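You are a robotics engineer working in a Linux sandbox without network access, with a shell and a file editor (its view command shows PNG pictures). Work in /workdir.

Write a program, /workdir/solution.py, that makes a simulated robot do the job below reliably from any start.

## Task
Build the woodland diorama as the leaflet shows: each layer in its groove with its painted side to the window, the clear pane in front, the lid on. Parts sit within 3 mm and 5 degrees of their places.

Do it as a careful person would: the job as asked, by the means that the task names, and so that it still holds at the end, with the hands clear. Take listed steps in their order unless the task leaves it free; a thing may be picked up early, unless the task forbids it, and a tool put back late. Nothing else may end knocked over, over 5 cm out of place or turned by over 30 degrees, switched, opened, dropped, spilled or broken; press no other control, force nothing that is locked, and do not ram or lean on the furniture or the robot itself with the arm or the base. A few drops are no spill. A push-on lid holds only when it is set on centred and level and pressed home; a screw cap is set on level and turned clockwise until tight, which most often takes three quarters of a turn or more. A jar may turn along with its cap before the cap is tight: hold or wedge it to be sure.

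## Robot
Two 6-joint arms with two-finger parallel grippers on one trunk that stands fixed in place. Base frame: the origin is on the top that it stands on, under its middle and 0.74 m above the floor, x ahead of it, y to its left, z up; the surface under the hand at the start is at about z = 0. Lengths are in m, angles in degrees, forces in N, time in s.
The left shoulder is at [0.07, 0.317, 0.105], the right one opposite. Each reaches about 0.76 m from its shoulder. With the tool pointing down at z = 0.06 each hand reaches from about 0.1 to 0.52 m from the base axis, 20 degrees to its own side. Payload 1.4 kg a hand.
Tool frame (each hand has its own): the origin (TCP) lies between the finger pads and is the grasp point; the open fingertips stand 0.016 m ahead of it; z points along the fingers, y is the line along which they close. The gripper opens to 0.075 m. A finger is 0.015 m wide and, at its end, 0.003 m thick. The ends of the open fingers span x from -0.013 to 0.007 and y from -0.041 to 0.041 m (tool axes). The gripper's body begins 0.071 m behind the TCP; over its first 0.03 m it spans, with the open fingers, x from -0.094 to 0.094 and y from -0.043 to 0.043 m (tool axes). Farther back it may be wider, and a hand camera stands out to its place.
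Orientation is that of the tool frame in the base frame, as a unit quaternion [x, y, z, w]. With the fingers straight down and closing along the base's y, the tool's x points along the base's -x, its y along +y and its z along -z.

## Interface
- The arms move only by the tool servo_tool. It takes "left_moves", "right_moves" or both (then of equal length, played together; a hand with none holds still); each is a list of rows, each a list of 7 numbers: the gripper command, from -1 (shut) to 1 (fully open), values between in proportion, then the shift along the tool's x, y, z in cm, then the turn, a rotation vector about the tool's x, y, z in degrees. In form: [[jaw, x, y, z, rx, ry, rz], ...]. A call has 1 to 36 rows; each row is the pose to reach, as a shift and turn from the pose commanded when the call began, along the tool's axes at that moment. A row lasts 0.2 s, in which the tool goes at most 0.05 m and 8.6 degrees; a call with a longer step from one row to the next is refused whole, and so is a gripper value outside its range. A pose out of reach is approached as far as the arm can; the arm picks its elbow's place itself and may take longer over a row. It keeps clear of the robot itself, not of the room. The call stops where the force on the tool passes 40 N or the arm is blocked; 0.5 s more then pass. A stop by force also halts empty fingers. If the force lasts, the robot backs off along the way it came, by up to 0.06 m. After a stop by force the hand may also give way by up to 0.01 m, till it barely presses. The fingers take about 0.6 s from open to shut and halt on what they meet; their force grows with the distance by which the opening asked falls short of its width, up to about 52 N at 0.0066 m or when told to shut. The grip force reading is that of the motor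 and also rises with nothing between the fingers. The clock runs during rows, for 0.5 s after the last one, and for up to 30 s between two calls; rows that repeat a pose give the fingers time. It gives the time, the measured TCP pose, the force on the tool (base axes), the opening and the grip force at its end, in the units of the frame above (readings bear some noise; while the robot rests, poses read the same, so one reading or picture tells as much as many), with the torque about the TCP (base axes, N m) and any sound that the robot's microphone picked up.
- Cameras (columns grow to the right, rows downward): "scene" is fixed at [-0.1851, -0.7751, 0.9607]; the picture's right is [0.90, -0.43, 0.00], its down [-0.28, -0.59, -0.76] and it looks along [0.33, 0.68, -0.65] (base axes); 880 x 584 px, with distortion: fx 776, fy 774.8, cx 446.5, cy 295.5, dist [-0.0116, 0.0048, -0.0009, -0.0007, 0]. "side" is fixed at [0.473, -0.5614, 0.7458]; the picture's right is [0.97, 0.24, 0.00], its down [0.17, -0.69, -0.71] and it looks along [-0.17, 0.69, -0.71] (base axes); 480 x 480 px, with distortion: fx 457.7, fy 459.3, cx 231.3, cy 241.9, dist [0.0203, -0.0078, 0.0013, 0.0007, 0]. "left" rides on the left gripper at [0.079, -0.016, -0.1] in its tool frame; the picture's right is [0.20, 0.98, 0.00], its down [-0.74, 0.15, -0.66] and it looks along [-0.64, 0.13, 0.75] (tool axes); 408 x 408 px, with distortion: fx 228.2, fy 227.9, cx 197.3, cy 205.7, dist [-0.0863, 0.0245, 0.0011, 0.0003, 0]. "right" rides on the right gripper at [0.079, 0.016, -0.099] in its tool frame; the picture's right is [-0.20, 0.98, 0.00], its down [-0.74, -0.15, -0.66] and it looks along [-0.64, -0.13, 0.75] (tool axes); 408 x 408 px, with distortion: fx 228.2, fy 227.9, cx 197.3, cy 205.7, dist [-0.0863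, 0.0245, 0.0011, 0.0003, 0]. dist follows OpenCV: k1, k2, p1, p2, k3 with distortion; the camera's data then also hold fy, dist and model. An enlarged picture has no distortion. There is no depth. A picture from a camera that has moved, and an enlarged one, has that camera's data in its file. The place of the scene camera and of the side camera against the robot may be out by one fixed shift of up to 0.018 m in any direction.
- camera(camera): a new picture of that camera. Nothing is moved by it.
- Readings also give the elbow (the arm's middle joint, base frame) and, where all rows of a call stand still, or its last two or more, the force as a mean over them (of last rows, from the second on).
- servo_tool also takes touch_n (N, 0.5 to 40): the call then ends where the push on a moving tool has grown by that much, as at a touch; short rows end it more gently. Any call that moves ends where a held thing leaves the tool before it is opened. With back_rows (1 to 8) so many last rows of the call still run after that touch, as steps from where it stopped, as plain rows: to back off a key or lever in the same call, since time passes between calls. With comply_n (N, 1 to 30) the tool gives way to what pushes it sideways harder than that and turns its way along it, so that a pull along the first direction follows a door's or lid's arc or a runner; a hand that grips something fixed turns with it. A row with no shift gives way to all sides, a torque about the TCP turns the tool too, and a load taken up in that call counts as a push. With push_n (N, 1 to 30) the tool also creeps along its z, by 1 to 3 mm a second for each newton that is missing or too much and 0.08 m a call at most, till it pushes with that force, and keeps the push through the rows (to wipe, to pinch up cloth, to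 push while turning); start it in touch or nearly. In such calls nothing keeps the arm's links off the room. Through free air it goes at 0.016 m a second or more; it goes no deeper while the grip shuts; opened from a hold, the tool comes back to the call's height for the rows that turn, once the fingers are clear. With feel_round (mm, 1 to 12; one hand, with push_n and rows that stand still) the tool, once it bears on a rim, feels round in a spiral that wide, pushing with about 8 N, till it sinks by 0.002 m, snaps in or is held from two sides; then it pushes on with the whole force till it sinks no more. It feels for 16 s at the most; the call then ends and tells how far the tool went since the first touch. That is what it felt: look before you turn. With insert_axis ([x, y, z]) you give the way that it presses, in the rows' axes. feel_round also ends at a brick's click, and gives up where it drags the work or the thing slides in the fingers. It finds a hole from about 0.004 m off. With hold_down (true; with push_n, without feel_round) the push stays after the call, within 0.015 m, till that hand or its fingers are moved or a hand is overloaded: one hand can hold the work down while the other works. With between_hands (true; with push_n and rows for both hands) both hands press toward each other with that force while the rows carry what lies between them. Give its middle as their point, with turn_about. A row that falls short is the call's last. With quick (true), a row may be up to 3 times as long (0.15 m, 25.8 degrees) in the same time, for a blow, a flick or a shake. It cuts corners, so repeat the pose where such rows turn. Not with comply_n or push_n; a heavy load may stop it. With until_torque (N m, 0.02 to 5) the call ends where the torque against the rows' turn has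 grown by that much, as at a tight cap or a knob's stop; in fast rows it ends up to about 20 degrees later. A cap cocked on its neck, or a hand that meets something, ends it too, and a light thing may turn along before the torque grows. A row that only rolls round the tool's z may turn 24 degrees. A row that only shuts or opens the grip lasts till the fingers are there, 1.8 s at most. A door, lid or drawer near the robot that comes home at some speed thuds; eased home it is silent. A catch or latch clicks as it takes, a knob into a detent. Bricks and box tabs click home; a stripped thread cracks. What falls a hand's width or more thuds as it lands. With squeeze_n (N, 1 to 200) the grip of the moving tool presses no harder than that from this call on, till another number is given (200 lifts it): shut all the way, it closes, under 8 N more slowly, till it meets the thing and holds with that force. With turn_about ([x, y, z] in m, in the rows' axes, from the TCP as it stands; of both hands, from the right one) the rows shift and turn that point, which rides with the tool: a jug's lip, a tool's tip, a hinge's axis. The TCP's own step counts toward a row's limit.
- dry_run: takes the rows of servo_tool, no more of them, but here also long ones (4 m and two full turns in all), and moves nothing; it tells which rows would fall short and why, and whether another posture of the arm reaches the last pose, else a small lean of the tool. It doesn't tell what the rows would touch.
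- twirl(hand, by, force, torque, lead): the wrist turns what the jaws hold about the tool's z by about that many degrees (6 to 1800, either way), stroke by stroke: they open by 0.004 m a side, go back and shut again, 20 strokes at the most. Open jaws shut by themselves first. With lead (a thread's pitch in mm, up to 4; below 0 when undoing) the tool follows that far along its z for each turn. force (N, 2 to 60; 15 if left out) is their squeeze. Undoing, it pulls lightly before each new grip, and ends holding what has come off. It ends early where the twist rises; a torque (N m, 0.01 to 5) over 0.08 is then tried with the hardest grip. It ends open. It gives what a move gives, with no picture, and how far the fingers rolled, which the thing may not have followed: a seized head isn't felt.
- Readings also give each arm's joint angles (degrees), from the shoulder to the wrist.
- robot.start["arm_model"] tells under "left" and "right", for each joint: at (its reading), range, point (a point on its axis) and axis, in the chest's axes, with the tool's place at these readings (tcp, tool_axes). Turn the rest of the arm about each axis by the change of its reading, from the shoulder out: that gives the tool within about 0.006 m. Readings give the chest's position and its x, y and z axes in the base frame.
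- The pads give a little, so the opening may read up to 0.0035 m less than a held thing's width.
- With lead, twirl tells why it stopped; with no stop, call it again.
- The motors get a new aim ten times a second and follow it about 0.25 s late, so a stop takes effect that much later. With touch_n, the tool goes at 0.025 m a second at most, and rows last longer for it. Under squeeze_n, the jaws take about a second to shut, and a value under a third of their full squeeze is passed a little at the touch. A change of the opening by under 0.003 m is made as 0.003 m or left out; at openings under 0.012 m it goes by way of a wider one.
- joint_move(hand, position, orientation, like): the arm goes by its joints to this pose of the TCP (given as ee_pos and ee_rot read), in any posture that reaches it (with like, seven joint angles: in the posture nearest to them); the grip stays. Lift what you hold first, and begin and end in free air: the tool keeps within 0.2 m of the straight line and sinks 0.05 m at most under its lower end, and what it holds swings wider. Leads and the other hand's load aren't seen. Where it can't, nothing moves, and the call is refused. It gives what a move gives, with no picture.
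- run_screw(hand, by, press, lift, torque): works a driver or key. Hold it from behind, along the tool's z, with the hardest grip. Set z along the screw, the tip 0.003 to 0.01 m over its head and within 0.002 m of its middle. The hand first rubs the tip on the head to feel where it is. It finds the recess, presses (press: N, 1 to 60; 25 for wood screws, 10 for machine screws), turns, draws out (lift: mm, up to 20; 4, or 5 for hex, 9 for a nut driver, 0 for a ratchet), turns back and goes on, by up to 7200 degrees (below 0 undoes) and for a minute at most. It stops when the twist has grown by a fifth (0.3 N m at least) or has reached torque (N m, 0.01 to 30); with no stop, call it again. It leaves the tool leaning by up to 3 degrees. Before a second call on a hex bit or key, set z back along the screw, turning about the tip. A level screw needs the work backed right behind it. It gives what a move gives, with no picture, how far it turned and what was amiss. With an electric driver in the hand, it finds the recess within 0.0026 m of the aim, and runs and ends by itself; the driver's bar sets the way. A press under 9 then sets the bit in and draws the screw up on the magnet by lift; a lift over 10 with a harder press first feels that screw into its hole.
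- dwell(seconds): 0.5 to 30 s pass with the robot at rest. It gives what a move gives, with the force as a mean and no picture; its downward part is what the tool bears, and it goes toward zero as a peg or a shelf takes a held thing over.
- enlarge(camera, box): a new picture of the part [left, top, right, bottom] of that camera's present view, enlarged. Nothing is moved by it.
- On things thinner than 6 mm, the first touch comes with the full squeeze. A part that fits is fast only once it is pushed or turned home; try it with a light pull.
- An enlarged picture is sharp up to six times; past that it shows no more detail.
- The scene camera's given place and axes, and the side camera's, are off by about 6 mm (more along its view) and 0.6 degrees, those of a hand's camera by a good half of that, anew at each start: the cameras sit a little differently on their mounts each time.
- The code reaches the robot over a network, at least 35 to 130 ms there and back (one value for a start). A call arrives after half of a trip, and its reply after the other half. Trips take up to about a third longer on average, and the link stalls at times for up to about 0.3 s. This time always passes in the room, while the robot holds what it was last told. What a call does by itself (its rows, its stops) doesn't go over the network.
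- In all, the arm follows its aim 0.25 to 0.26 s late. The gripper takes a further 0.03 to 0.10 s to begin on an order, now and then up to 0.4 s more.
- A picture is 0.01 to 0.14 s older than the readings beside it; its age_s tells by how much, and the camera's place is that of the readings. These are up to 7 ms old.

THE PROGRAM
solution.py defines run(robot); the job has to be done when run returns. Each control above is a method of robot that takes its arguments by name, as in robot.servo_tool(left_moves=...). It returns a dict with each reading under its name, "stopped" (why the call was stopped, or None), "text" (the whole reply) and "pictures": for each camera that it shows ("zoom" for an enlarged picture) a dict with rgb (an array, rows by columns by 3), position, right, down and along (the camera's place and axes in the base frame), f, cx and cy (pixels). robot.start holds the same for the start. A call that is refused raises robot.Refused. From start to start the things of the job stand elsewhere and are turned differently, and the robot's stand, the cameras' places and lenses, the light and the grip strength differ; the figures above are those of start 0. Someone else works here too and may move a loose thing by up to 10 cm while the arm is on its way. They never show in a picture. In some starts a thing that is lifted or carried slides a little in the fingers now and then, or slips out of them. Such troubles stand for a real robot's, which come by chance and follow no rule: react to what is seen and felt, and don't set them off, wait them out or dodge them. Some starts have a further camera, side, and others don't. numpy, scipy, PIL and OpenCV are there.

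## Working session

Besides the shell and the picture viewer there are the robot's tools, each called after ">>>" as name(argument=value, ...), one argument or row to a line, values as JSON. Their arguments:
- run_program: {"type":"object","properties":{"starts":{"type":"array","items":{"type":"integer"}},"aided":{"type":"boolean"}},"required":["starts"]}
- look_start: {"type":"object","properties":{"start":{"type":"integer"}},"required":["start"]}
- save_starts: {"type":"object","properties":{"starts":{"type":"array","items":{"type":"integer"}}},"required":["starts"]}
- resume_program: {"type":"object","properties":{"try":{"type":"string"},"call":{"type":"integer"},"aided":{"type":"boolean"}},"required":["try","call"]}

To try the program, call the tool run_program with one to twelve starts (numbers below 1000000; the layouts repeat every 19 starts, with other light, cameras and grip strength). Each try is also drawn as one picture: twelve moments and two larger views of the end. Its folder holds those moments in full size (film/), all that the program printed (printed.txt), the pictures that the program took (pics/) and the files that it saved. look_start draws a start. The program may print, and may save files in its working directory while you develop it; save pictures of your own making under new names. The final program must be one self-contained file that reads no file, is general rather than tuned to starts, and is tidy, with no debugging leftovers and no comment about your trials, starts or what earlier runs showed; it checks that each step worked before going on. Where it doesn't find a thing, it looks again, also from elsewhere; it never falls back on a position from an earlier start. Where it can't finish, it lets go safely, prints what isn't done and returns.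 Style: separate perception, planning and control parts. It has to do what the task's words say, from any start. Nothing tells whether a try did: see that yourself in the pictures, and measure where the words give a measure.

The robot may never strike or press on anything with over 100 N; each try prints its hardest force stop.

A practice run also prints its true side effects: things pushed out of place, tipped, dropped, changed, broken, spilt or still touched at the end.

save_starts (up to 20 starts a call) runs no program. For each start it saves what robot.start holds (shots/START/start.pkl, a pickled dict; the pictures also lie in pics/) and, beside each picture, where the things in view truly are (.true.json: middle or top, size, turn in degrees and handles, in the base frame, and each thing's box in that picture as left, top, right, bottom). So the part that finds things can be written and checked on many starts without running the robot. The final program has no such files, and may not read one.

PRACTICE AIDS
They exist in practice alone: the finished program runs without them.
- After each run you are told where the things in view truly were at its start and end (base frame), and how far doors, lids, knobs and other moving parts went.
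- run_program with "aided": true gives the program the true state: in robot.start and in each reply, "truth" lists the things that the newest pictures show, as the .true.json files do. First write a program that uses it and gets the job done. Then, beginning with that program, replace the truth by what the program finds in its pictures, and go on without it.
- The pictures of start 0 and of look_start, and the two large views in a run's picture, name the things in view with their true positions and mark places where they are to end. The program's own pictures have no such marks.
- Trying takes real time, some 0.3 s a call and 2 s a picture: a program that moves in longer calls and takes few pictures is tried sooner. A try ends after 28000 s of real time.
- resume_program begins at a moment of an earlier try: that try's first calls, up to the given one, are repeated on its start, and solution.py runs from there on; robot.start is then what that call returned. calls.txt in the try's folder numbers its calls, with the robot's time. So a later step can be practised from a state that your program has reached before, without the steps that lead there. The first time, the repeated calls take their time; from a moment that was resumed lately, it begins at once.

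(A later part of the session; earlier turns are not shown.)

View /workdir/start0/pics/000_scene.png

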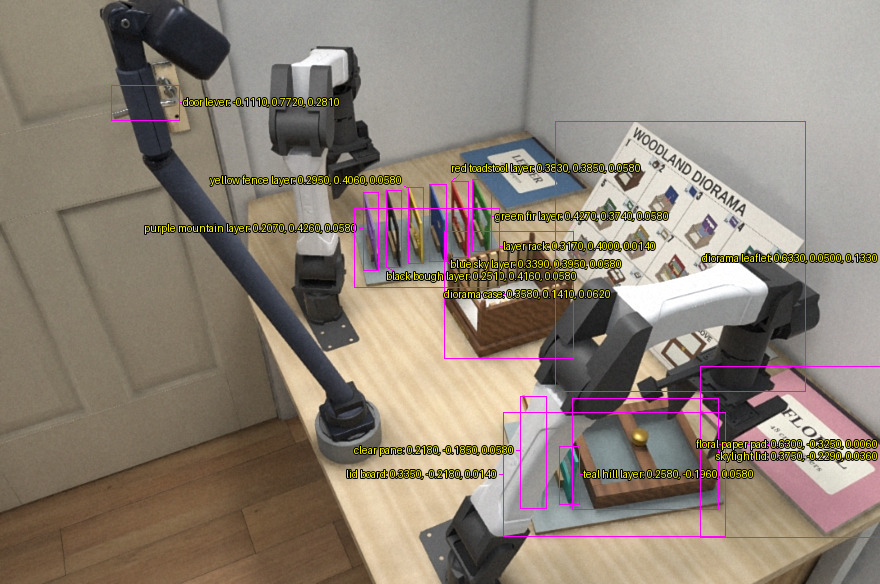

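>>> run_program(
  starts=[217,218,219,220,221,222,223,224,225,226,227,228],
)

```text
start 217: the program ran to its end; ended at 678 s after 308 calls; force stops 0; side effects: none; picture: runs/028_start217/film.png
truly, at the start (base frame, m): diorama case middle [0.4, 0.101, 0.062], turned -98.0 degrees; blue sky layer middle [0.318, 0.417, 0.058], turned -110.0 degrees; purple mountain layer middle [0.191, 0.464, 0.058], turned -110.0 degrees; teal hill layer middle [0.263, -0.216, 0.058], turned -93.0 degrees; green fir layer middle [0.402, 0.386, 0.058], turned -110.0 degrees; yellow fence layer middle [0.276, 0.433, 0.058], turned -110.0 degrees; red toadstool layer middle [0.36, 0.401, 0.058], turned -110.0 degrees; black bough layer middle [0.234, 0.448, 0.058], turned -110.0 degrees; clear pane middle [0.221, -0.214, 0.058], turned -93.0 degrees; skylight lid middle [0.385, -0.222, 0.036], turned -93.0 degrees; lid board middle [0.343, -0.22, 0.014], turned -93.0 degrees; layer rack middle [0.297, 0.425, 0.014], turned -110.0 degrees; floral paper pad middle [0.63, -0.325, 0.006], turned -88.0 degrees; door lever middle [-0.111, 0.772, 0.281], turned to -0.0 degrees (shut 0.0, open 40.0); diorama leaflet middle [0.63, 0.077, 0.133], turned -90.0 degrees
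truly, at the end (base frame, m): diorama case middle [0.4, 0.101, 0.062], turned -98.0 degrees; blue sky layer middle [0.469, 0.091, 0.072], turned -98.0 degrees; purple mountain layer middle [0.45, 0.094, 0.072], turned -98.0 degrees; teal hill layer middle [0.431, 0.098, 0.072], turned -98.0 degrees; green fir layer middle [0.41, 0.099, 0.072], turned -97.0 degrees; yellow fence layer middle [0.39, 0.101, 0.072], turned -98.0 degrees; red toadstool layer middle [0.37, 0.104, 0.072], turned -98.0 degrees; black bough layer middle [0.351, 0.107, 0.072], turned -98.0 degrees; clear pane middle [0.331, 0.109, 0.072], turned -98.0 degrees; skylight lid middle [0.4, 0.1, 0.125], turned -98.0 degrees; layer rack middle [0.297, 0.425, 0.014], turned -110.0 degrees; lid board middle [0.343, -0.22, 0.014], turned -93.0 degrees; floral paper pad middle [0.63, -0.325, 0.006], turned -88.0 degrees; diorama leaflet middle [0.63, 0.077, 0.133], turned -90.0 degrees; ledger paper pad middle [0.63, 0.56, 0.006], turned -93.0 degrees
truly, parts that move: door lever turns from 0 (shut) to 40 (open) degrees: -0 at the start, -0 to -0 on the way, -0 at the end
done=9 real=1025 cpu=92 calls=308 black layer is out of reach.

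start 218: the program did not end by itself; ended at 138 s after 80 calls; force stops 0; side effects: none; picture: runs/028_start218/film.png
truly, at the start (base frame, m): diorama case middle [0.342, -0.234, 0.062], turned -84.0 degrees; blue sky layer middle [0.277, 0.084, 0.058], turned -71.0 degrees; purple mountain layer middle [0.15, 0.04, 0.058], turned -71.0 degrees; teal hill layer middle [0.202, -0.495, 0.058], turned -85.0 degrees; green fir layer middle [0.362, 0.114, 0.058], turned -71.0 degrees; yellow fence layer middle [0.235, 0.07, 0.058], turned -71.0 degrees; red toadstool layer middle [0.32, 0.099, 0.058], turned -71.0 degrees; black bough layer middle [0.192, 0.055, 0.058], turned -71.0 degrees; clear pane middle [0.16, -0.499, 0.058], turned -85.0 degrees; skylight lid middle [0.323, -0.485, 0.036], turned -85.0 degrees; lid board middle [0.281, -0.489, 0.014], turned -85.0 degrees; ledger paper pad middle [0.58, 0.31, 0.006], turned -93.0 degrees; layer rack middle [0.256, 0.077, 0.014], turned -71.0 degrees; floral paper pad middle [0.58, -0.575, 0.006], turned -88.0 degrees
truly, at the end (base frame, m): diorama case middle [0.342, -0.234, 0.062], turned -84.0 degrees; blue sky layer middle [0.411, -0.227, 0.072], turned -84.0 degrees; purple mountain layer middle [0.15, 0.04, 0.058], turned -71.0 degrees; teal hill layer middle [0.202, -0.495, 0.058], turned -85.0 degrees; green fir layer middle [0.362, 0.114, 0.058], turned -71.0 degrees; yellow fence layer middle [0.235, 0.07, 0.058], turned -71.0 degrees; red toadstool layer middle [0.32, 0.099, 0.058], turned -71.0 degrees; black bough layer middle [0.192, 0.055, 0.058], turned -71.0 degrees; clear pane middle [0.16, -0.499, 0.058], turned -85.0 degrees; skylight lid middle [0.323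, -0.485, 0.036], turned -85.0 degrees; layer rack middle [0.256, 0.077, 0.014], turned -71.0 degrees

start 219: the program ran to its end; ended at 465 s after 320 calls; force stops 0; side effects: none; picture: runs/028_start219/film.png
truly, at the start (base frame, m): diorama case middle [0.373, 0.131, 0.062], turned -104.0 degrees; blue sky layer middle [0.336, 0.366, 0.058], turned -95.0 degrees; purple mountain layer middle [0.201, 0.378, 0.058], turned -95.0 degrees; teal hill layer middle [0.258, -0.214, 0.058], turned -111.0 degrees; green fir layer middle [0.425, 0.358, 0.058], turned -95.0 degrees; yellow fence layer middle [0.291, 0.37, 0.058], turned -95.0 degrees; red toadstool layer middle [0.38, 0.362, 0.058], turned -95.0 degrees; black bough layer middle [0.246, 0.374, 0.058], turned -95.0 degrees; clear pane middle [0.219, -0.199, 0.058], turned -111.0 degrees; skylight lid middle [0.372, -0.259, 0.036], turned -111.0 degrees; lid board middle [0.333, -0.243, 0.014], turned -111.0 degrees; layer rack middle [0.314, 0.368, 0.014], turned -95.0 degrees; floral paper pad middle [0.63, -0.325, 0.006], turned -88.0 degrees; door lever middle [-0.111, 0.772, 0.281], turned to -0.0 degrees (shut 0.0, open 40.0)
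truly, at the end (base frame, m): diorama case middle [0.373, 0.131, 0.062], turned -104.0 degrees; blue sky layer middle [0.337, 0.366, 0.058], turned -95.0 degrees; purple mountain layer middle [0.203, 0.377, 0.058], turned -95.0 degrees; teal hill layer middle [0.258, -0.214, 0.058], turned -111.0 degrees; green fir layer middle [0.427, 0.359, 0.058], turned -95.0 degrees; yellow fence layer middle [0.402, 0.125, 0.072], turned -104.0 degrees; red toadstool layer middle [0.382, 0.362, 0.058], turned -95.0 degrees; black bough layer middle [0.247, 0.374, 0.058], turned -95.0 degrees; clear pane middle [0.219, -0.199, 0.058], turned -111.0 degrees; skylight lid middle [0.372, -0.259, 0.036], turned -111.0 degrees; layer rack middle [0.315, 0.368, 0.014], turned -95.0 degrees; lid board middle [0.333, -0.243, 0.014], turned -111.0 degrees; diorama leaflet middle [0.608, 0.179, 0.133], turned -91.0 degrees; floral paper pad middle [0.63, -0.325, 0.006], turned -88.0 degrees; ledger paper pad middle [0.63, 0.56, 0.006], turned -93.0 degrees
truly, parts that move: door lever turns from 0 (shut) to 40 (open) degrees: -0 at the start, -0 to -0 on the way, -0 at the end
done=1 real=760 cpu=87 calls=320 blue layer caught on rim. | fingers missed purple layer. | fingers missed purple layer. | fingers missed purple layer. | fingers missed purple layer. | fingers missed purple layer. | fingers missed purple layer. | fingers missed purple layer. | fingers missed purple layer. | fingers missed purple layer. | fingers missed purple layer. | fingers missed purple layer. | fingers missed purple layer. | Gave up: purple layer could not be put in place. Not in plac

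start 220: the program ran to its end; ended at 599 s after 307 calls; force stops 0; side effects: none; picture: runs/028_start220/film.png
truly, at the start (base frame, m): diorama case middle [0.244, -0.216, 0.062], turned -79.0 degrees; blue sky layer middle [0.283, 0.09, 0.058], turned -81.0 degrees; purple mountain layer middle [0.149, 0.069, 0.058], turned -81.0 degrees; teal hill layer middle [0.193, -0.479, 0.058], turned -104.0 degrees; green fir layer middle [0.372, 0.104, 0.058], turned -81.0 degrees; yellow fence layer middle [0.238, 0.083, 0.058], turned -81.0 degrees; red toadstool layer middle [0.327, 0.097, 0.058], turned -81.0 degrees; black bough layer middle [0.194, 0.076, 0.058], turned -81.0 degrees; clear pane middle [0.152, -0.468, 0.058], turned -104.0 degrees; skylight lid middle [0.311, -0.509, 0.036], turned -104.0 degrees; diorama leaflet middle [0.564, -0.155, 0.133], turned -86.0 degrees; ledger paper pad middle [0.58, 0.31, 0.006], turned -93.0 degrees; lid board middle [0.27, -0.499, 0.014], turned -104.0 degrees; layer rack middle [0.261, 0.086, 0.014], turned -81.0 degrees; floral paper pad middle [0.58, -0.575, 0.006], turned -88.0 degrees
truly, at the end (base frame, m): diorama case middle [0.244, -0.217, 0.062], turned -79.0 degrees; blue sky layer middle [0.313, -0.203, 0.072], turned -79.0 degrees; purple mountain layer middle [0.293, -0.207, 0.072], turned -79.0 degrees; teal hill layer middle [0.274, -0.212, 0.072], turned -79.0 degrees; green fir layer middle [0.254, -0.214, 0.072], turned -79.0 degrees; yellow fence layer middle [0.234, -0.218, 0.072], turned -79.0 degrees; red toadstool layer middle [0.214, -0.222, 0.072], turned -80.0 degrees; black bough layer middle [0.195, -0.225, 0.072], turned -79.0 degrees; clear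 pane middle [0.175, -0.229, 0.072], turned -79.0 degrees; skylight lid middle [0.243, -0.216, 0.125], turned -79.0 degrees; lid board middle [0.27, -0.499, 0.014], turned -104.0 degrees; diorama leaflet middle [0.564, -0.155, 0.133], turned -86.0 degrees; ledger paper pad middle [0.58, 0.31, 0.006], turned -93.0 degrees; layer rack middle [0.261, 0.086, 0.014], turned -81.0 degrees; floral paper pad middle [0.58, -0.575, 0.006], turned -88.0 degrees
done=9 real=938 cpu=78 calls=307 black layer caught on rim.

start 221: the program ran to its end; ended at 644 s after 294 calls; force stops 0; side effects: none; picture: runs/028_start221/film.png
truly, at the start (base frame, m): diorama case middle [0.256, 0.119, 0.062], turned -105.0 degrees; blue sky layer middle [0.367, 0.404, 0.058], turned -101.0 degrees; purple mountain layer middle [0.234, 0.428, 0.058], turned -101.0 degrees; teal hill layer middle [0.268, -0.198, 0.058], turned -92.0 degrees; green fir layer middle [0.455, 0.387, 0.058], turned -101.0 degrees; yellow fence layer middle [0.323, 0.412, 0.058], turned -101.0 degrees; red toadstool layer middle [0.411, 0.395, 0.058], turned -101.0 degrees; black bough layer middle [0.279, 0.42, 0.058], turned -101.0 degrees; clear pane middle [0.226, -0.197, 0.058], turned -92.0 degrees; skylight lid middle [0.39, -0.203, 0.036], turned -92.0 degrees; lid board middle [0.348, -0.201, 0.014], turned -92.0 degrees; layer rack middle [0.345, 0.408, 0.014], turned -101.0 degrees; floral paper pad middle [0.63, -0.325, 0.006], turned -88.0 degrees; door lever middle [-0.111, 0.772, 0.281], turned to -0.0 degrees (shut 0.0, open 40.0); diorama leaflet middle [0.627, 0.084, 0.133], turned -90.0 degrees
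truly, at the end (base frame, m): diorama case middle [0.256, 0.119, 0.062], turned -105.0 degrees; blue sky layer middle [0.323, 0.102, 0.072], turned -105.0 degrees; purple mountain layer middle [0.304, 0.105, 0.072], turned -105.0 degrees; teal hill layer middle [0.285, 0.111, 0.072], turned -105.0 degrees; green fir layer middle [0.265, 0.117, 0.072], turned -105.0 degrees; yellow fence layer middle [0.246, 0.121, 0.072], turned -105.0 degrees; red toadstool layer middle [0.227, 0.127, 0.072], turned -105.0 degrees; black bough layer middle [0.207, 0.131, 0.072], turned -105.0 degrees; clear pane middle [0.188, 0.137, 0.072], turned -105.0 degrees; skylight lid middle [0.256, 0.118, 0.125], turned -105.0 degrees; layer rack middle [0.346, 0.408, 0.014], turned -101.0 degrees; lid board middle [0.348, -0.201, 0.014], turned -92.0 degrees; floral paper pad middle [0.63, -0.325, 0.006], turned -88.0 degrees; diorama leaflet middle [0.627, 0.084, 0.133], turned -90.0 degrees; ledger paper pad middle [0.63, 0.56, 0.006], turned -93.0 degrees
truly, parts that move: door lever turns from 0 (shut) to 40 (open) degrees: -0 at the start, -0 to -0 on the way, -0 at the end
done=9 real=959 cpu=84 calls=294 red layer is out of reach.

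start 222: the program ran to its end; ended at 725 s after 359 calls; force stops 0; side effects: none; picture: runs/028_start222/film.png
truly, at the start (base frame, m): diorama case middle [0.389, 0.129, 0.062], turned -115.0 degrees; blue sky layer middle [0.338, 0.425, 0.058], turned -69.0 degrees; purple mountain layer middle [0.212, 0.376, 0.058], turned -69.0 degrees; teal hill layer middle [0.279, -0.213, 0.058], turned -91.0 degrees; green fir layer middle [0.422, 0.458, 0.058], turned -69.0 degrees; yellow fence layer middle [0.296, 0.409, 0.058], turned -69.0 degrees; red toadstool layer middle [0.38, 0.442, 0.058], turned -69.0 degrees; black bough layer middle [0.254, 0.393, 0.058], turned -69.0 degrees; clear pane middle [0.237, -0.212, 0.058], turned -91.0 degrees; skylight lid middle [0.401, -0.215, 0.036], turned -91.0 degrees; lid board middle [0.359, -0.214, 0.014], turned -91.0 degrees; layer rack middle [0.318, 0.417, 0.014], turned -69.0 degrees; floral paper pad middle [0.63, -0.325, 0.006], turned -88.0 degrees; diorama leaflet middle [0.625, 0.06, 0.133], turned -90.0 degrees
truly, at the end (base frame, m): diorama case middle [0.389, 0.129, 0.062], turned -115.0 degrees; blue sky layer middle [0.452, 0.099, 0.072], turned -115.0 degrees; purple mountain layer middle [0.434, 0.108, 0.072], turned -115.0 degrees; teal hill layer middle [0.416, 0.117, 0.072], turned -115.0 degrees; green fir layer middle [0.397, 0.124, 0.072], turned -115.0 degrees; yellow fence layer middle [0.379, 0.133, 0.072], turned -115.0 degrees; red toadstool layer middle [0.361, 0.141, 0.072], turned -115.0 degrees; black bough layer middle [0.343, 0.151, 0.072], turned -115.0 degrees; clear pane middle [0.325, 0.158, 0.072], turned -115.0 degrees; skylight lid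 middle [0.388, 0.129, 0.125], turned -115.0 degrees; layer rack middle [0.318, 0.417, 0.014], turned -69.0 degrees; lid board middle [0.359, -0.214, 0.014], turned -91.0 degrees; floral paper pad middle [0.63, -0.325, 0.006], turned -88.0 degrees; ledger paper pad middle [0.63, 0.56, 0.006], turned -93.0 degrees
done=9 real=1090 cpu=84 calls=359 no grip takes green layer to its place.

start 223: the program ran to its end; ended at 636 s after 299 calls; force stops 0; side effects: none; picture: runs/028_start223/film.png
truly, at the start (base frame, m): diorama case middle [0.324, 0.108, 0.062], turned -63.0 degrees; blue sky layer middle [0.384, 0.378, 0.058], turned -88.0 degrees; purple mountain layer middle [0.249, 0.372, 0.058], turned -88.0 degrees; teal hill layer middle [0.239, -0.238, 0.058], turned -95.0 degrees; green fir layer middle [0.474, 0.382, 0.058], turned -88.0 degrees; yellow fence layer middle [0.339, 0.376, 0.058], turned -88.0 degrees; red toadstool layer middle [0.429, 0.38, 0.058], turned -88.0 degrees; black bough layer middle [0.294, 0.374, 0.058], turned -88.0 degrees; clear pane middle [0.197, -0.234, 0.058], turned -95.0 degrees; skylight lid middle [0.36, -0.25, 0.036], turned -95.0 degrees; lid board middle [0.318, -0.246, 0.014], turned -95.0 degrees; floral paper pad middle [0.63, -0.325, 0.006], turned -88.0 degrees; layer rack middle [0.362, 0.377, 0.014], turned -88.0 degrees; door lever middle [-0.111, 0.772, 0.281], turned to -0.0 degrees (shut 0.0, open 40.0); diorama leaflet middle [0.624, 0.04, 0.133], turned -93.0 degrees
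truly, at the end (base frame, m): diorama case middle [0.324, 0.108, 0.062], turned -63.0 degrees; blue sky layer middle [0.386, 0.141, 0.072], turned -63.0 degrees; purple mountain layer middle [0.368, 0.131, 0.072], turned -63.0 degrees; teal hill layer middle [0.35, 0.123, 0.072], turned -63.0 degrees; green fir layer middle [0.332, 0.113, 0.072], turned -63.0 degrees; yellow fence layer middle [0.314, 0.104, 0.072], turned -63.0 degrees; red toadstool layer middle [0.297, 0.095, 0.072], turned -63.0 degrees; black bough layer middle [0.279, 0.086, 0.072], turned -63.0 degrees; clear pane middle [0.261, 0.077, 0.072], turned -63.0 degrees; skylight lid middle [0.323, 0.108, 0.125], turned -63.0 degrees; layer rack middle [0.362, 0.377, 0.014], turned -88.0 degrees; lid board middle [0.318, -0.246, 0.014], turned -95.0 degrees; floral paper pad middle [0.63, -0.325, 0.006], turned -88.0 degrees; ledger paper pad middle [0.63, 0.56, 0.006], turned -93.0 degrees
truly, parts that move: door lever turns from 0 (shut) to 40 (open) degrees: -0 at the start, -0 to -0 on the way, -0 at the end
done=9 real=986 cpu=87 calls=299 green layer caught on rim.

start 224: the program ran to its end; ended at 348 s after 149 calls; force stops 0; side effects: none; picture: runs/028_start224/film.png
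truly, at the start (base frame, m): diorama case middle [0.245, 0.119, 0.062], turned -82.0 degrees; blue sky layer middle [0.351, 0.422, 0.058], turned -90.0 degrees; purple mountain layer middle [0.216, 0.422, 0.058], turned -90.0 degrees; teal hill layer middle [0.24, -0.196, 0.058], turned -116.0 degrees; green fir layer middle [0.441, 0.422, 0.058], turned -90.0 degrees; yellow fence layer middle [0.306, 0.422, 0.058], turned -90.0 degrees; red toadstool layer middle [0.396, 0.422, 0.058], turned -90.0 degrees; black bough layer middle [0.261, 0.422, 0.058], turned -90.0 degrees; clear pane middle [0.202, -0.178, 0.058], turned -116.0 degrees; skylight lid middle [0.35, -0.249, 0.036], turned -116.0 degrees; lid board middle [0.312, -0.231, 0.014], turned -116.0 degrees; layer rack middle [0.329, 0.422, 0.014], turned -90.0 degrees; floral paper pad middle [0.63, -0.325, 0.006], turned -88.0 degrees; door lever middle [-0.111, 0.772, 0.281], turned to -0.0 degrees (shut 0.0, open 40.0); diorama leaflet middle [0.619, 0.063, 0.133], turned -89.0 degrees
truly, at the end (base frame, m): diorama case middle [0.245, 0.119, 0.062], turned -82.0 degrees; blue sky layer middle [0.314, 0.129, 0.072], turned -82.0 degrees; purple mountain layer middle [0.294, 0.125, 0.072], turned -82.0 degrees; teal hill layer middle [0.275, 0.123, 0.072], turned -82.0 degrees; green fir layer middle [0.441, 0.422, 0.058], turned -90.0 degrees; yellow fence layer middle [0.306, 0.422, 0.058], turned -90.0 degrees; red toadstool layer middle [0.396, 0.422, 0.058], turned -90.0 degrees; black bough layer middle [0.261, 0.422, 0.058], turned -90.0 degrees; clear pane middle [0.202, -0.178, 0.058], turned -116.0 degrees; skylight lid middle [0.35, -0.249, 0.036], turned -116.0 degrees; layer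 rack middle [0.329, 0.422, 0.014], turned -90.0 degrees; lid board middle [0.312, -0.231, 0.014], turned -116.0 degrees; floral paper pad middle [0.63, -0.325, 0.006], turned -88.0 degrees; ledger paper pad middle [0.63, 0.56, 0.006], turned -93.0 degrees; diorama leaflet middle [0.619, 0.063, 0.133], turned -89.0 degrees
truly, parts that move: door lever turns from 0 (shut) to 40 (open) degrees: -0 at the start, -0 to -0 on the way, -0 at the end
done=3 real=653 cpu=92 calls=149 yer to its place. | no grip takes green layer to its place. | no grip takes green layer to its place. | no grip takes green layer to its place. | no grip takes green layer to its place. | no grip takes green layer to its place. | no grip takes green layer to its place. | no grip takes green layer to its place. | no grip takes green layer to its place. | no grip takes green layer to its place. | no grip takes green layer to its place. | Gave up: green layer could not be put in place. Not in place

start 225: the program ran to its end; ended at 543 s after 257 calls; force stops 0; side effects: none; picture: runs/028_start225/film.png
truly, at the start (base frame, m): diorama case middle [0.385, 0.128, 0.062], turned -99.0 degrees; blue sky layer middle [0.343, 0.41, 0.058], turned -81.0 degrees; purple mountain layer middle [0.21, 0.388, 0.058], turned -81.0 degrees; teal hill layer middle [0.278, -0.204, 0.058], turned -87.0 degrees; green fir layer middle [0.432, 0.424, 0.058], turned -81.0 degrees; yellow fence layer middle [0.299, 0.403, 0.058], turned -81.0 degrees; red toadstool layer middle [0.387, 0.417, 0.058], turned -81.0 degrees; black bough layer middle [0.254, 0.396, 0.058], turned -81.0 degrees; clear pane middle [0.236, -0.206, 0.058], turned -87.0 degrees; skylight lid middle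 [0.4, -0.197, 0.036], turned -87.0 degrees; lid board middle [0.358, -0.2, 0.014], turned -87.0 degrees; floral paper pad middle [0.63, -0.325, 0.006], turned -88.0 degrees; layer rack middle [0.321, 0.406, 0.014], turned -81.0 degrees; door lever middle [-0.111, 0.772, 0.281], turned to -0.0 degrees (shut 0.0, open 40.0); diorama leaflet middle [0.624, 0.049, 0.133], turned -88.0 degrees
truly, at the end (base frame, m): diorama case middle [0.395, 0.184, 0.062], turned -98.0 degrees; blue sky layer middle [0.464, 0.174, 0.072], turned -98.0 degrees; purple mountain layer middle [0.444, 0.176, 0.072], turned -98.0 degrees; teal hill layer middle [0.425, 0.18, 0.072], turned -98.0 degrees; green fir layer middle [0.405, 0.184, 0.072], turned -98.0 degrees; yellow fence layer middle [0.386, 0.186, 0.072], turned -98.0 degrees; red toadstool layer middle [0.365, 0.188, 0.072], turned -98.0 degrees; black bough layer middle [0.346, 0.191, 0.072], turned -98.0 degrees; clear pane middle [0.326, 0.193, 0.072], turned -98.0 degrees; skylight lid middle [0.394, 0.184, 0.125], turned -98.0 degrees; layer rack middle [0.321, 0.406, 0.014], turned -81.0 degrees; lid board middle [0.358, -0.2, 0.014], turned -87.0 degrees; floral paper pad middle [0.63, -0.325, 0.006], turned -88.0 degrees; diorama leaflet middle [0.624, 0.049, 0.133], turned -88.0 degrees; ledger paper pad middle [0.63, 0.56, 0.006], turned -93.0 degrees
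truly, parts that move: door lever turns from 0 (shut) to 40 (open) degrees: -0 at the start, -0 to -0 on the way, -0 at the end
done=9 real=860 cpu=82 calls=257

start 226: the program ran to its end; ended at 618 s after 292 calls; force stops 0; side effects: none; picture: runs/028_start226/film.png
truly, at the start (base frame, m): diorama case middle [0.235, -0.207, 0.062], turned -113.0 degrees; blue sky layer middle [0.333, 0.122, 0.058], turned -89.0 degrees; purple mountain layer middle [0.198, 0.12, 0.058], turned -89.0 degrees; teal hill layer middle [0.211, -0.445, 0.058], turned -104.0 degrees; green fir layer middle [0.423, 0.123, 0.058], turned -89.0 degrees; yellow fence layer middle [0.288, 0.121, 0.058], turned -89.0 degrees; red toadstool layer middle [0.378, 0.122, 0.058], turned -89.0 degrees; black bough layer middle [0.243, 0.12, 0.058], turned -89.0 degrees; clear pane middle [0.17, -0.435, 0.058], turned -104.0 degrees; skylight lid middle [0.329, -0.475, 0.036], turned -104.0 degrees; diorama leaflet middle [0.573, -0.164, 0.133], turned -88.0 degrees; ledger paper pad middle [0.58, 0.31, 0.006], turned -93.0 degrees; layer rack middle [0.311, 0.121, 0.014], turned -89.0 degrees; lid board middle [0.288, -0.465, 0.014], turned -104.0 degrees; floral paper pad middle [0.58, -0.575, 0.006], turned -88.0 degrees
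truly, at the end (base frame, m): diorama case middle [0.235, -0.207, 0.062], turned -113.0 degrees; blue sky layer middle [0.3, -0.234, 0.072], turned -113.0 degrees; purple mountain layer middle [0.281, -0.227, 0.072], turned -113.0 degrees; teal hill layer middle [0.262, -0.219, 0.072], turned -113.0 degrees; green fir layer middle [0.245, -0.21, 0.072], turned -113.0 degrees; yellow fence layer middle [0.226, -0.204, 0.072], turned -113.0 degrees; red toadstool layer middle [0.208, -0.195, 0.072], turned -113.0 degrees; black bough layer middle [0.19, -0.187, 0.072], turned -113.0 degrees; clear pane middle [0.171, -0.18, 0.072], turned -113.0 degrees; skylight lid middle [0.234, -0.207, 0.125], turned -113.0 degrees; lid board middle [0.288, -0.465, 0.014], turned -104.0 degrees; diorama leaflet middle [0.573, -0.164, 0.133], turned -88.0 degrees; layer rack middle [0.312, 0.121, 0.014], turned -89.0 degrees; ledger paper pad middle [0.58, 0.31, 0.006], turned -93.0 degrees; floral paper pad middle [0.58, -0.575, 0.006], turned -88.0 degrees
done=9 real=982 cpu=81 calls=292

start 227: the program ran to its end; ended at 649 s after 305 calls; force stops 0; side effects: none; picture: runs/028_start227/film.png
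truly, at the start (base frame, m): diorama case middle [0.276, -0.21, 0.062], turned -79.0 degrees; blue sky layer middle [0.268, 0.081, 0.058], turned -102.0 degrees; purple mountain layer middle [0.136, 0.11, 0.058], turned -102.0 degrees; teal hill layer middle [0.208, -0.484, 0.058], turned -80.0 degrees; green fir layer middle [0.356, 0.062, 0.058], turned -102.0 degrees; yellow fence layer middle [0.224, 0.091, 0.058], turned -102.0 degrees; red toadstool layer middle [0.312, 0.071, 0.058], turned -102.0 degrees; black bough layer middle [0.18, 0.1, 0.058], turned -102.0 degrees; clear pane middle [0.166, -0.491, 0.058], turned -80.0 degrees; skylight lid middle [0.328, -0.463, 0.036], turned -80.0 degrees; diorama leaflet middle [0.559, -0.2, 0.133], turned -90.0 degrees; ledger paper pad middle [0.58, 0.31, 0.006], turned -93.0 degrees; lid board middle [0.287, -0.47, 0.014], turned -80.0 degrees; layer rack middle [0.246, 0.086, 0.014], turned -102.0 degrees; floral paper pad middle [0.58, -0.575, 0.006], turned -88.0 degrees
truly, at the end (base frame, m): diorama case middle [0.276, -0.21, 0.062], turned -79.0 degrees; blue sky layer middle [0.345, -0.196, 0.072], turned -79.0 degrees; purple mountain layer middle [0.326, -0.2, 0.072], turned -79.0 degrees; teal hill layer middle [0.306, -0.203, 0.072], turned -79.0 degrees; green fir layer middle [0.286, -0.207, 0.072], turned -79.0 degrees; yellow fence layer middle [0.266, -0.211, 0.072], turned -79.0 degrees; red toadstool layer middle [0.247, -0.216, 0.072], turned -79.0 degrees; black bough layer middle [0.227, -0.219, 0.072], turned -79.0 degrees; clear pane middle [0.208, -0.223, 0.072], turned -79.0 degrees; skylight lid middle [0.276, -0.21, 0.125], turned -79.0 degrees; lid board middle [0.287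, -0.47, 0.014], turned -80.0 degrees; diorama leaflet middle [0.559, -0.2, 0.133], turned -90.0 degrees; ledger paper pad middle [0.58, 0.31, 0.006], turned -93.0 degrees; layer rack middle [0.246, 0.086, 0.014], turned -102.0 degrees; floral paper pad middle [0.58, -0.575, 0.006], turned -88.0 degrees
done=9 real=1019 cpu=89 calls=305 blue layer caught on rim.

start 228: the program ran to its end; ended at 266 s after 80 calls; force stops 0; side effects: none; picture: runs/028_start228/film.png
truly, at the start (base frame, m): diorama case middle [0.358, 0.141, 0.062], turned -93.0 degrees; blue sky layer middle [0.339, 0.395, 0.058], turned -103.0 degrees; purple mountain layer middle [0.207, 0.426, 0.058], turned -103.0 degrees; teal hill layer middle [0.258, -0.196, 0.058], turned -106.0 degrees; green fir layer middle [0.426, 0.375, 0.058], turned -103.0 degrees; yellow fence layer middle [0.295, 0.406, 0.058], turned -103.0 degrees; red toadstool layer middle [0.383, 0.385, 0.058], turned -103.0 degrees; black bough layer middle [0.251, 0.416, 0.058], turned -103.0 degrees; clear pane middle [0.218, -0.185, 0.058], turned -106.0 degrees; skylight lid middle [0.375, -0.229, 0.036], turned -106.0 degrees; lid board middle [0.335, -0.218, 0.014], turned -106.0 degrees; layer rack middle [0.317, 0.4, 0.014], turned -103.0 degrees; floral paper pad middle [0.63, -0.325, 0.006], turned -88.0 degrees; door lever middle [-0.111, 0.772, 0.281], turned to -0.0 degrees (shut 0.0, open 40.0); diorama leaflet middle [0.633, 0.05, 0.133], turned -90.0 degrees
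truly, at the end (base frame, m): diorama case middle [0.358, 0.141, 0.062], turned -93.0 degrees; blue sky layer middle [0.428, 0.137, 0.072], turned -93.0 degrees; purple mountain layer middle [0.207, 0.426, 0.058], turned -103.0 degrees; teal hill layer middle [0.258, -0.196, 0.058], turned -106.0 degrees; green fir layer middle [0.426, 0.375, 0.058], turned -103.0 degrees; yellow fence layer middle [0.295, 0.406, 0.058], turned -103.0 degrees; red toadstool layer middle [0.383, 0.385, 0.058], turned -103.0 degrees; black bough layer middle [0.251, 0.416, 0.058], turned -103.0 degrees; clear pane middle [0.218, -0.185, 0.058], turned -106.0 degrees; skylight lid middle [0.375, -0.229, 0.036], turned -106.0 degrees; layer rack middle [0.317, 0.4, 0.014], turned -103.0 degrees; lid board middle [0.335, -0.218, 0.014], turned -106.0 degrees; floral paper pad middle [0.63, -0.325, 0.006], turned -88.0 degrees; ledger paper pad middle [0.63, 0.56, 0.006], turned -93.0 degrees; diorama leaflet middle [0.633, 0.05, 0.133], turned -90.0 degrees
truly, parts that move: door lever turns from 0 (shut) to 40 (open) degrees: -0 at the start, -0 to -0 on the way, -0 at the end
done=1 real=610 cpu=141 calls=80 where to look from. | left hand has nowhere to look from. | left hand has nowhere to look from. | left hand has nowhere to look from. | left hand has nowhere to look from. | left hand has nowhere to look from. | left hand has nowhere to look from. | left hand has nowhere to look from. | left hand has nowhere to look from. | left hand has nowhere to look from. | left hand has nowhere to look from. | left hand has nowhere to look from. | Gave up: purple layer could not be put in place. Not in plac
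```

```bash
cd /workdir; cat runs/028_start218/printed.txt | tail -5; grep -v "fit#" runs/028_start218/debug.txt | tail -14 | cut -c1-200; tail -3 runs/028_start218/calls.txt | cut -c1-200; echo; grep -v "fit#" runs/028_start228/debug.txt | grep -B14 -m1 "Setback" | cut -c1-200; echo; grep -v "call" runs/028_start219/debug.txt | head -50 | cut -c1-150
```

```text
locate ['rack'] t=92.5 real=179 call=56
locate ['case'] t=92.5 real=180 call=58
      call60 left rows16 lag [ 0.1 -0.2  0.3 -1.   0.5  0.8] strain 3.6 F [1.9, -0.9, 1.2] w 0.036 
find_fallen ['purple layer'] t=98.3 real=187 call=64
      call65 left rows28 lag [-0.  -0.3  0.2  0.4 -0.1 -0.7] strain 3.0 F [-1.7, 0.1, -1.6] w 0.036 
      call66 left rows2 lag [ 0.2 -0.2  0.4  0.2 -0.2 -0.4] strain 2.6 F [-2.1, -0.3, -1.6] w 0.0 
      call67 right rows16 lag [ 0.2  0.4 -0.7 -0.5 -0.8  0.6] strain 4.9 F [-1.8, 0.3, -1.3] w 0.075 
      call68 right rows2 lag [ 0.2 -0.  -0.1 -0.7 -0.5  0.5] strain 3.3 F [-0.2, 0.0, -1.6] w 0.0 
search_site ['purple layer'] t=111.7 real=195 call=68
      call69 left rows16 lag [-0.   0.4 -0.4  0.7 -0.6 -0.5] strain 1.8 F [-1.1, 1.5, -2.3] w 0.0 
      call71 right rows22 lag [ 0.1  0.5 -0.6  0.6  1.   0.4] strain 3.0 F [-2.7, 0.7, -1.3] w 0.0 
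  FIND#0 purple layer OnGround 4 score 0.14 middle [146.5  42.4  55.7] y [0.92, 0.39, -0.02] z [-0.01, 0.06, 1.0]
      call75 left rows18 lag [-0.3 -0.2  0.2 -0.6 -0.4  0.5] strain 2.2 F [1.6, -0.5, 1.6] w 0.0 
      call77 right rows13 lag [ 0.3  0.1 -0.2 -0.4 -0.8  0.6] strain 2.2 F [0.2, -0.4, 0.1] w 0.0 
78 137.9 s enlarge
79 138.2 s enlarge
80 138.4 s enlarge

seat ['blue layer'] t=69.4 real=140 call=30
      call31 left rows14 lag [ 0.   0.3 -0.  -0.4  0.4 -0.6] strain 3.4 F [-0.4, 0.1, 0.7] w 0.003 
  off seat [ -2.7  -6.1 109.7  15.    1.6  -1.4] in hand [-3.2  0.  -2.6  0.2  1.6 -0.2]
      call34 left rows12 lag [ 0.1  0.5 -0.5  0.7 -0.6  0.5] strain 1.5 F [-1.7, -0.8, -0.7] w 0.003 
  off seat [ 0.2  0.1 88.2  8.2  0.3  0. ] in hand [-3.5  0.  -2.7  0.3  1.8 -0.2]
  settled 0.7 in 0
      call37 left rows8 lag [ 0.1  0.5 -0.6  0.9 -0.7  0.4] strain 1.7 F [-2.0, 0.4, -1.5] w 0.003 
  off seat [-0.2  0.3 70.3  3.9  0.1 -0.1] in hand [-3.5 -0.1 -2.7  0.2  1.6 -0.2]
      call40 left rows17 lag [ 0.   0.4 -0.4 -0.1 -0.3  0.2] strain 2.3 F [1.1, -0.6, 0.3] w 0.003 
      call41 left rows2 lag [ 0.2  0.2  0.  -0.2 -0.3  0.3] strain 1.0 F [-1.9, 0.8, -2.1] w 0.0132 
      call42 left rows8 lag [-0.1 -0.2 -0.2  0.5  0.5 -0.3] strain 2.2 F [1.7, -0.5, -0.6] w 0.0132 
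check_seated ['blue layer'] t=89.1 real=168 call=42
  SEATED blue layer [0. 0. 0. 0. 0. 0.]
pick ['purple layer'] t=89.1 real=170 call=44
Setback: the left hand has nowhere to look from.

    fit#0 scene case 0.73 n512 c0.96/260 [-8.   1.1 -6.3 -0.1  0.3 -4. ]
    fit#1 scene case 0.73 n504 c0.91/277 [ 8.2  0.4 -6.4  0.1 -0.3  5.8]
    fit#2 scene case 0.40 n439 c0.75/248 [ 6.1  9.3  0.2  0.3  0.2 -6. ]
    fit#3 scene case 0.33 n320 c0.51/235 [-26.9  -7.9 -11.6   0.2   0.5   1.9]
    fit#4 scene rack 0.46 n914 c0.25/1243 [  0.7 -15.8  -3.4  -0.1   0.2  -5.2]
    fit#5 scene rack 0.71 n539 c0.72/1209 [-14.7   2.8  -5.6   0.3  -0.2   4.4]
    fit#6 scene rack 0.22 n606 c0.45/1135 [  9.3 -26.7   1.5  -0.1   0.    6.5]
    fit#7 scene rack 0.44 n723 c0.28/898 [ 7.6 -9.4 -1.1 -0.1  0.  -5.4]
    fit#8 scene board 0.31 n494 c0.27/488 [-23.7  62.    0.2   0.    0.    2.3]
    fit#9 scene board 0.39 n466 c0.45/373 [-4.8 -3.3  0.   0.   0.  -6.1]
    fit#10 scene board 0.78 n209 c0.63/275 [-0.4  4.9  0.5 -0.1 -0.1 -1.9]
    fit#11 scene board 0.49 n209 c0.76/495 [ 6.5  9.   0.1  0.1  0.  -5.5]
    fit#12 scene leaflet 0.62 n257 c0.83/280 [ 28.1 -26.7  -0.1  -0.1   0.2 -11.6]
    fit#13 scene leaflet 0.64 n243 c0.84/275 [-36.7 -12.5   1.1   0.    0.2  18.3]
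    fit#14 scene leaflet 0.37 n237 c0.83/265 [ 75.7 -21.4  -1.4   0.   -0.2   2.6]
    fit#15 scene leaflet 0.67 n225 c0.83/250 [-13.8  75.2   1.3  -0.1   0.2 -11.6]
    fit#16 side case 0.67 n521 c0.94/269 [-11.3  11.8   6.3   0.3   0.3   0.4]
    fit#17 side rack 0.73 n449 c0.62/1007 [-3.6  3.2 -3.7  0.1  0.  -0.1]
    fit#18 side board 0.78 n272 c0.73/250 [-0.2  0.7  0.1  0.   0.   0.1]
    fit#19 side leaflet 0.71 n249 c0.79/281 [-0.5 -0.6  1.1 -0.1  0.3  0.1]
    fit#20 scene case 0.72 n513 c0.97/257 [-0.1  0.   0.1  0.   0.   0. ]
    fit#21 scene rack 0.70 n523 c0.72/1141 [-1.   0.8 -1.   0.1  0.   0. ]
    fit#22 scene board 0.78 n132 c0.92/125 [0.1 0.1 0.  0.  0.  0. ]
    fit#23 scene leaflet 0.66 n207 c0.81/268 [ 0.3  0.   0.1 -0.1  0.1  0.1]
    fit#24 side case 0.67 n521 c0.96/262 [-0.1  0.2 -0.3  0.   0.   0.1]
    fit#25 side rack 0.74 n443 c0.61/1005 [-0.5  0.5 -0.6  0.1  0.   0. ]
    fit#26 side board 0.81 n299 c0.85/286 [ 0.   0.   0.1 -0.1  0.   0. ]
    fit#27 side leaflet 0.73 n228 c0.83/279 [ 0.  -0.4  0.4 -0.1  0.1  0.1]
    fit#28 left rack 0.59 n529 c0.68/1093 [-20.6 -20.9  -2.9  -1.8   0.8   0.2]
    fit#29 left case 0.22 n26 c0.83/67 [-0.6  0.7  0.   0.   0.   0.1]
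    fit#30 left board 0.00 n0 c-1.00/0 [0. 0. 0. 0. 0. 0.]
    fit#31 left leaflet 0.44 n38 c0.60/65 [ 7.  -3.7  0.2  0.  -0.1 -0.9]
    fit#32 left case 0.47 n502 c0.82/261 [  3.3  -3.5 -11.1  -2.1  -0.3  -1. ]
    fit#33 left rack 0.54 n292 c0.69/716 [  0.9 -20.5 -12.3  -1.8  -0.4  -0.8]
    fit#34 left board 0.00 n0 c-1.00/0 [0. 0. 0. 0. 0. 0.]
    fit#35 left leaflet 0.55 n19 c0.61/98 [ 3.7 -1.9  1.2  0.  -0.3 -0.5]
    fit#36 left case 0.68 n493 c0.96/244 [-1.2 -4.4  0.7  0.  -0.4 -4. ]
    fit#37 left case 0.50 n131 c0.88/120 [ 1.6 29.  -2.   0.3  0.2  2.9]
    fit#38 left case 0.45 n139 c0.90/152 [-30.2   1.6   0.2  -0.4   0.1  -5.3]
    fit#39 left case 0.47 n132 c0.87/137 [29.7 -1.6 -0.2  0.3 -0.1 -5.1]
    fit#40 right board 0.67 n402 c0.56/734 [-5.7 26.  -4.1 -0.4 -0.8 -0.6]
    fit#41 right case 0.44 n354 c0.83/254 [-0.2  0.5  0.8  0.   0.1  0. ]
    fit#42 right rack 0.00 n0 c-1.00/0 [0. 0. 0. 0. 0. 0.]
    fit#43 right leaflet 0.54 n31 c0.60/151 [-1.3 -2.9 -4.6 -0.3 -0.4  0.3]
    fit#44 right case 0.68 n286 c0.94/246 [ 1.7 -3.8  1.5  0.   0.2 -2.4]
    fit#45 right case 0.43 n287 c0.85/221 [24.4 12.1  1.4 -0.2  0.   7.9]
    fit#46 right case 0.66 n301 c0.90/234 [-3.   4.7  1.7  0.  -0.3 -2.5]
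    fit#47 right case 0.40 n297 c0.89/225 [-5.3  1.  -2.3  0.2  0.2 -1.8]
    fit#48 right case 0.71 n511 c0.94/273 [ 2.7  5.4 14.1  0.   1.1 -0.3]
    fit#49 right rack 0.71 n231 c0.83/579 [ 0.1  1.3 -2.3  0.  -0.1  0.1]
```

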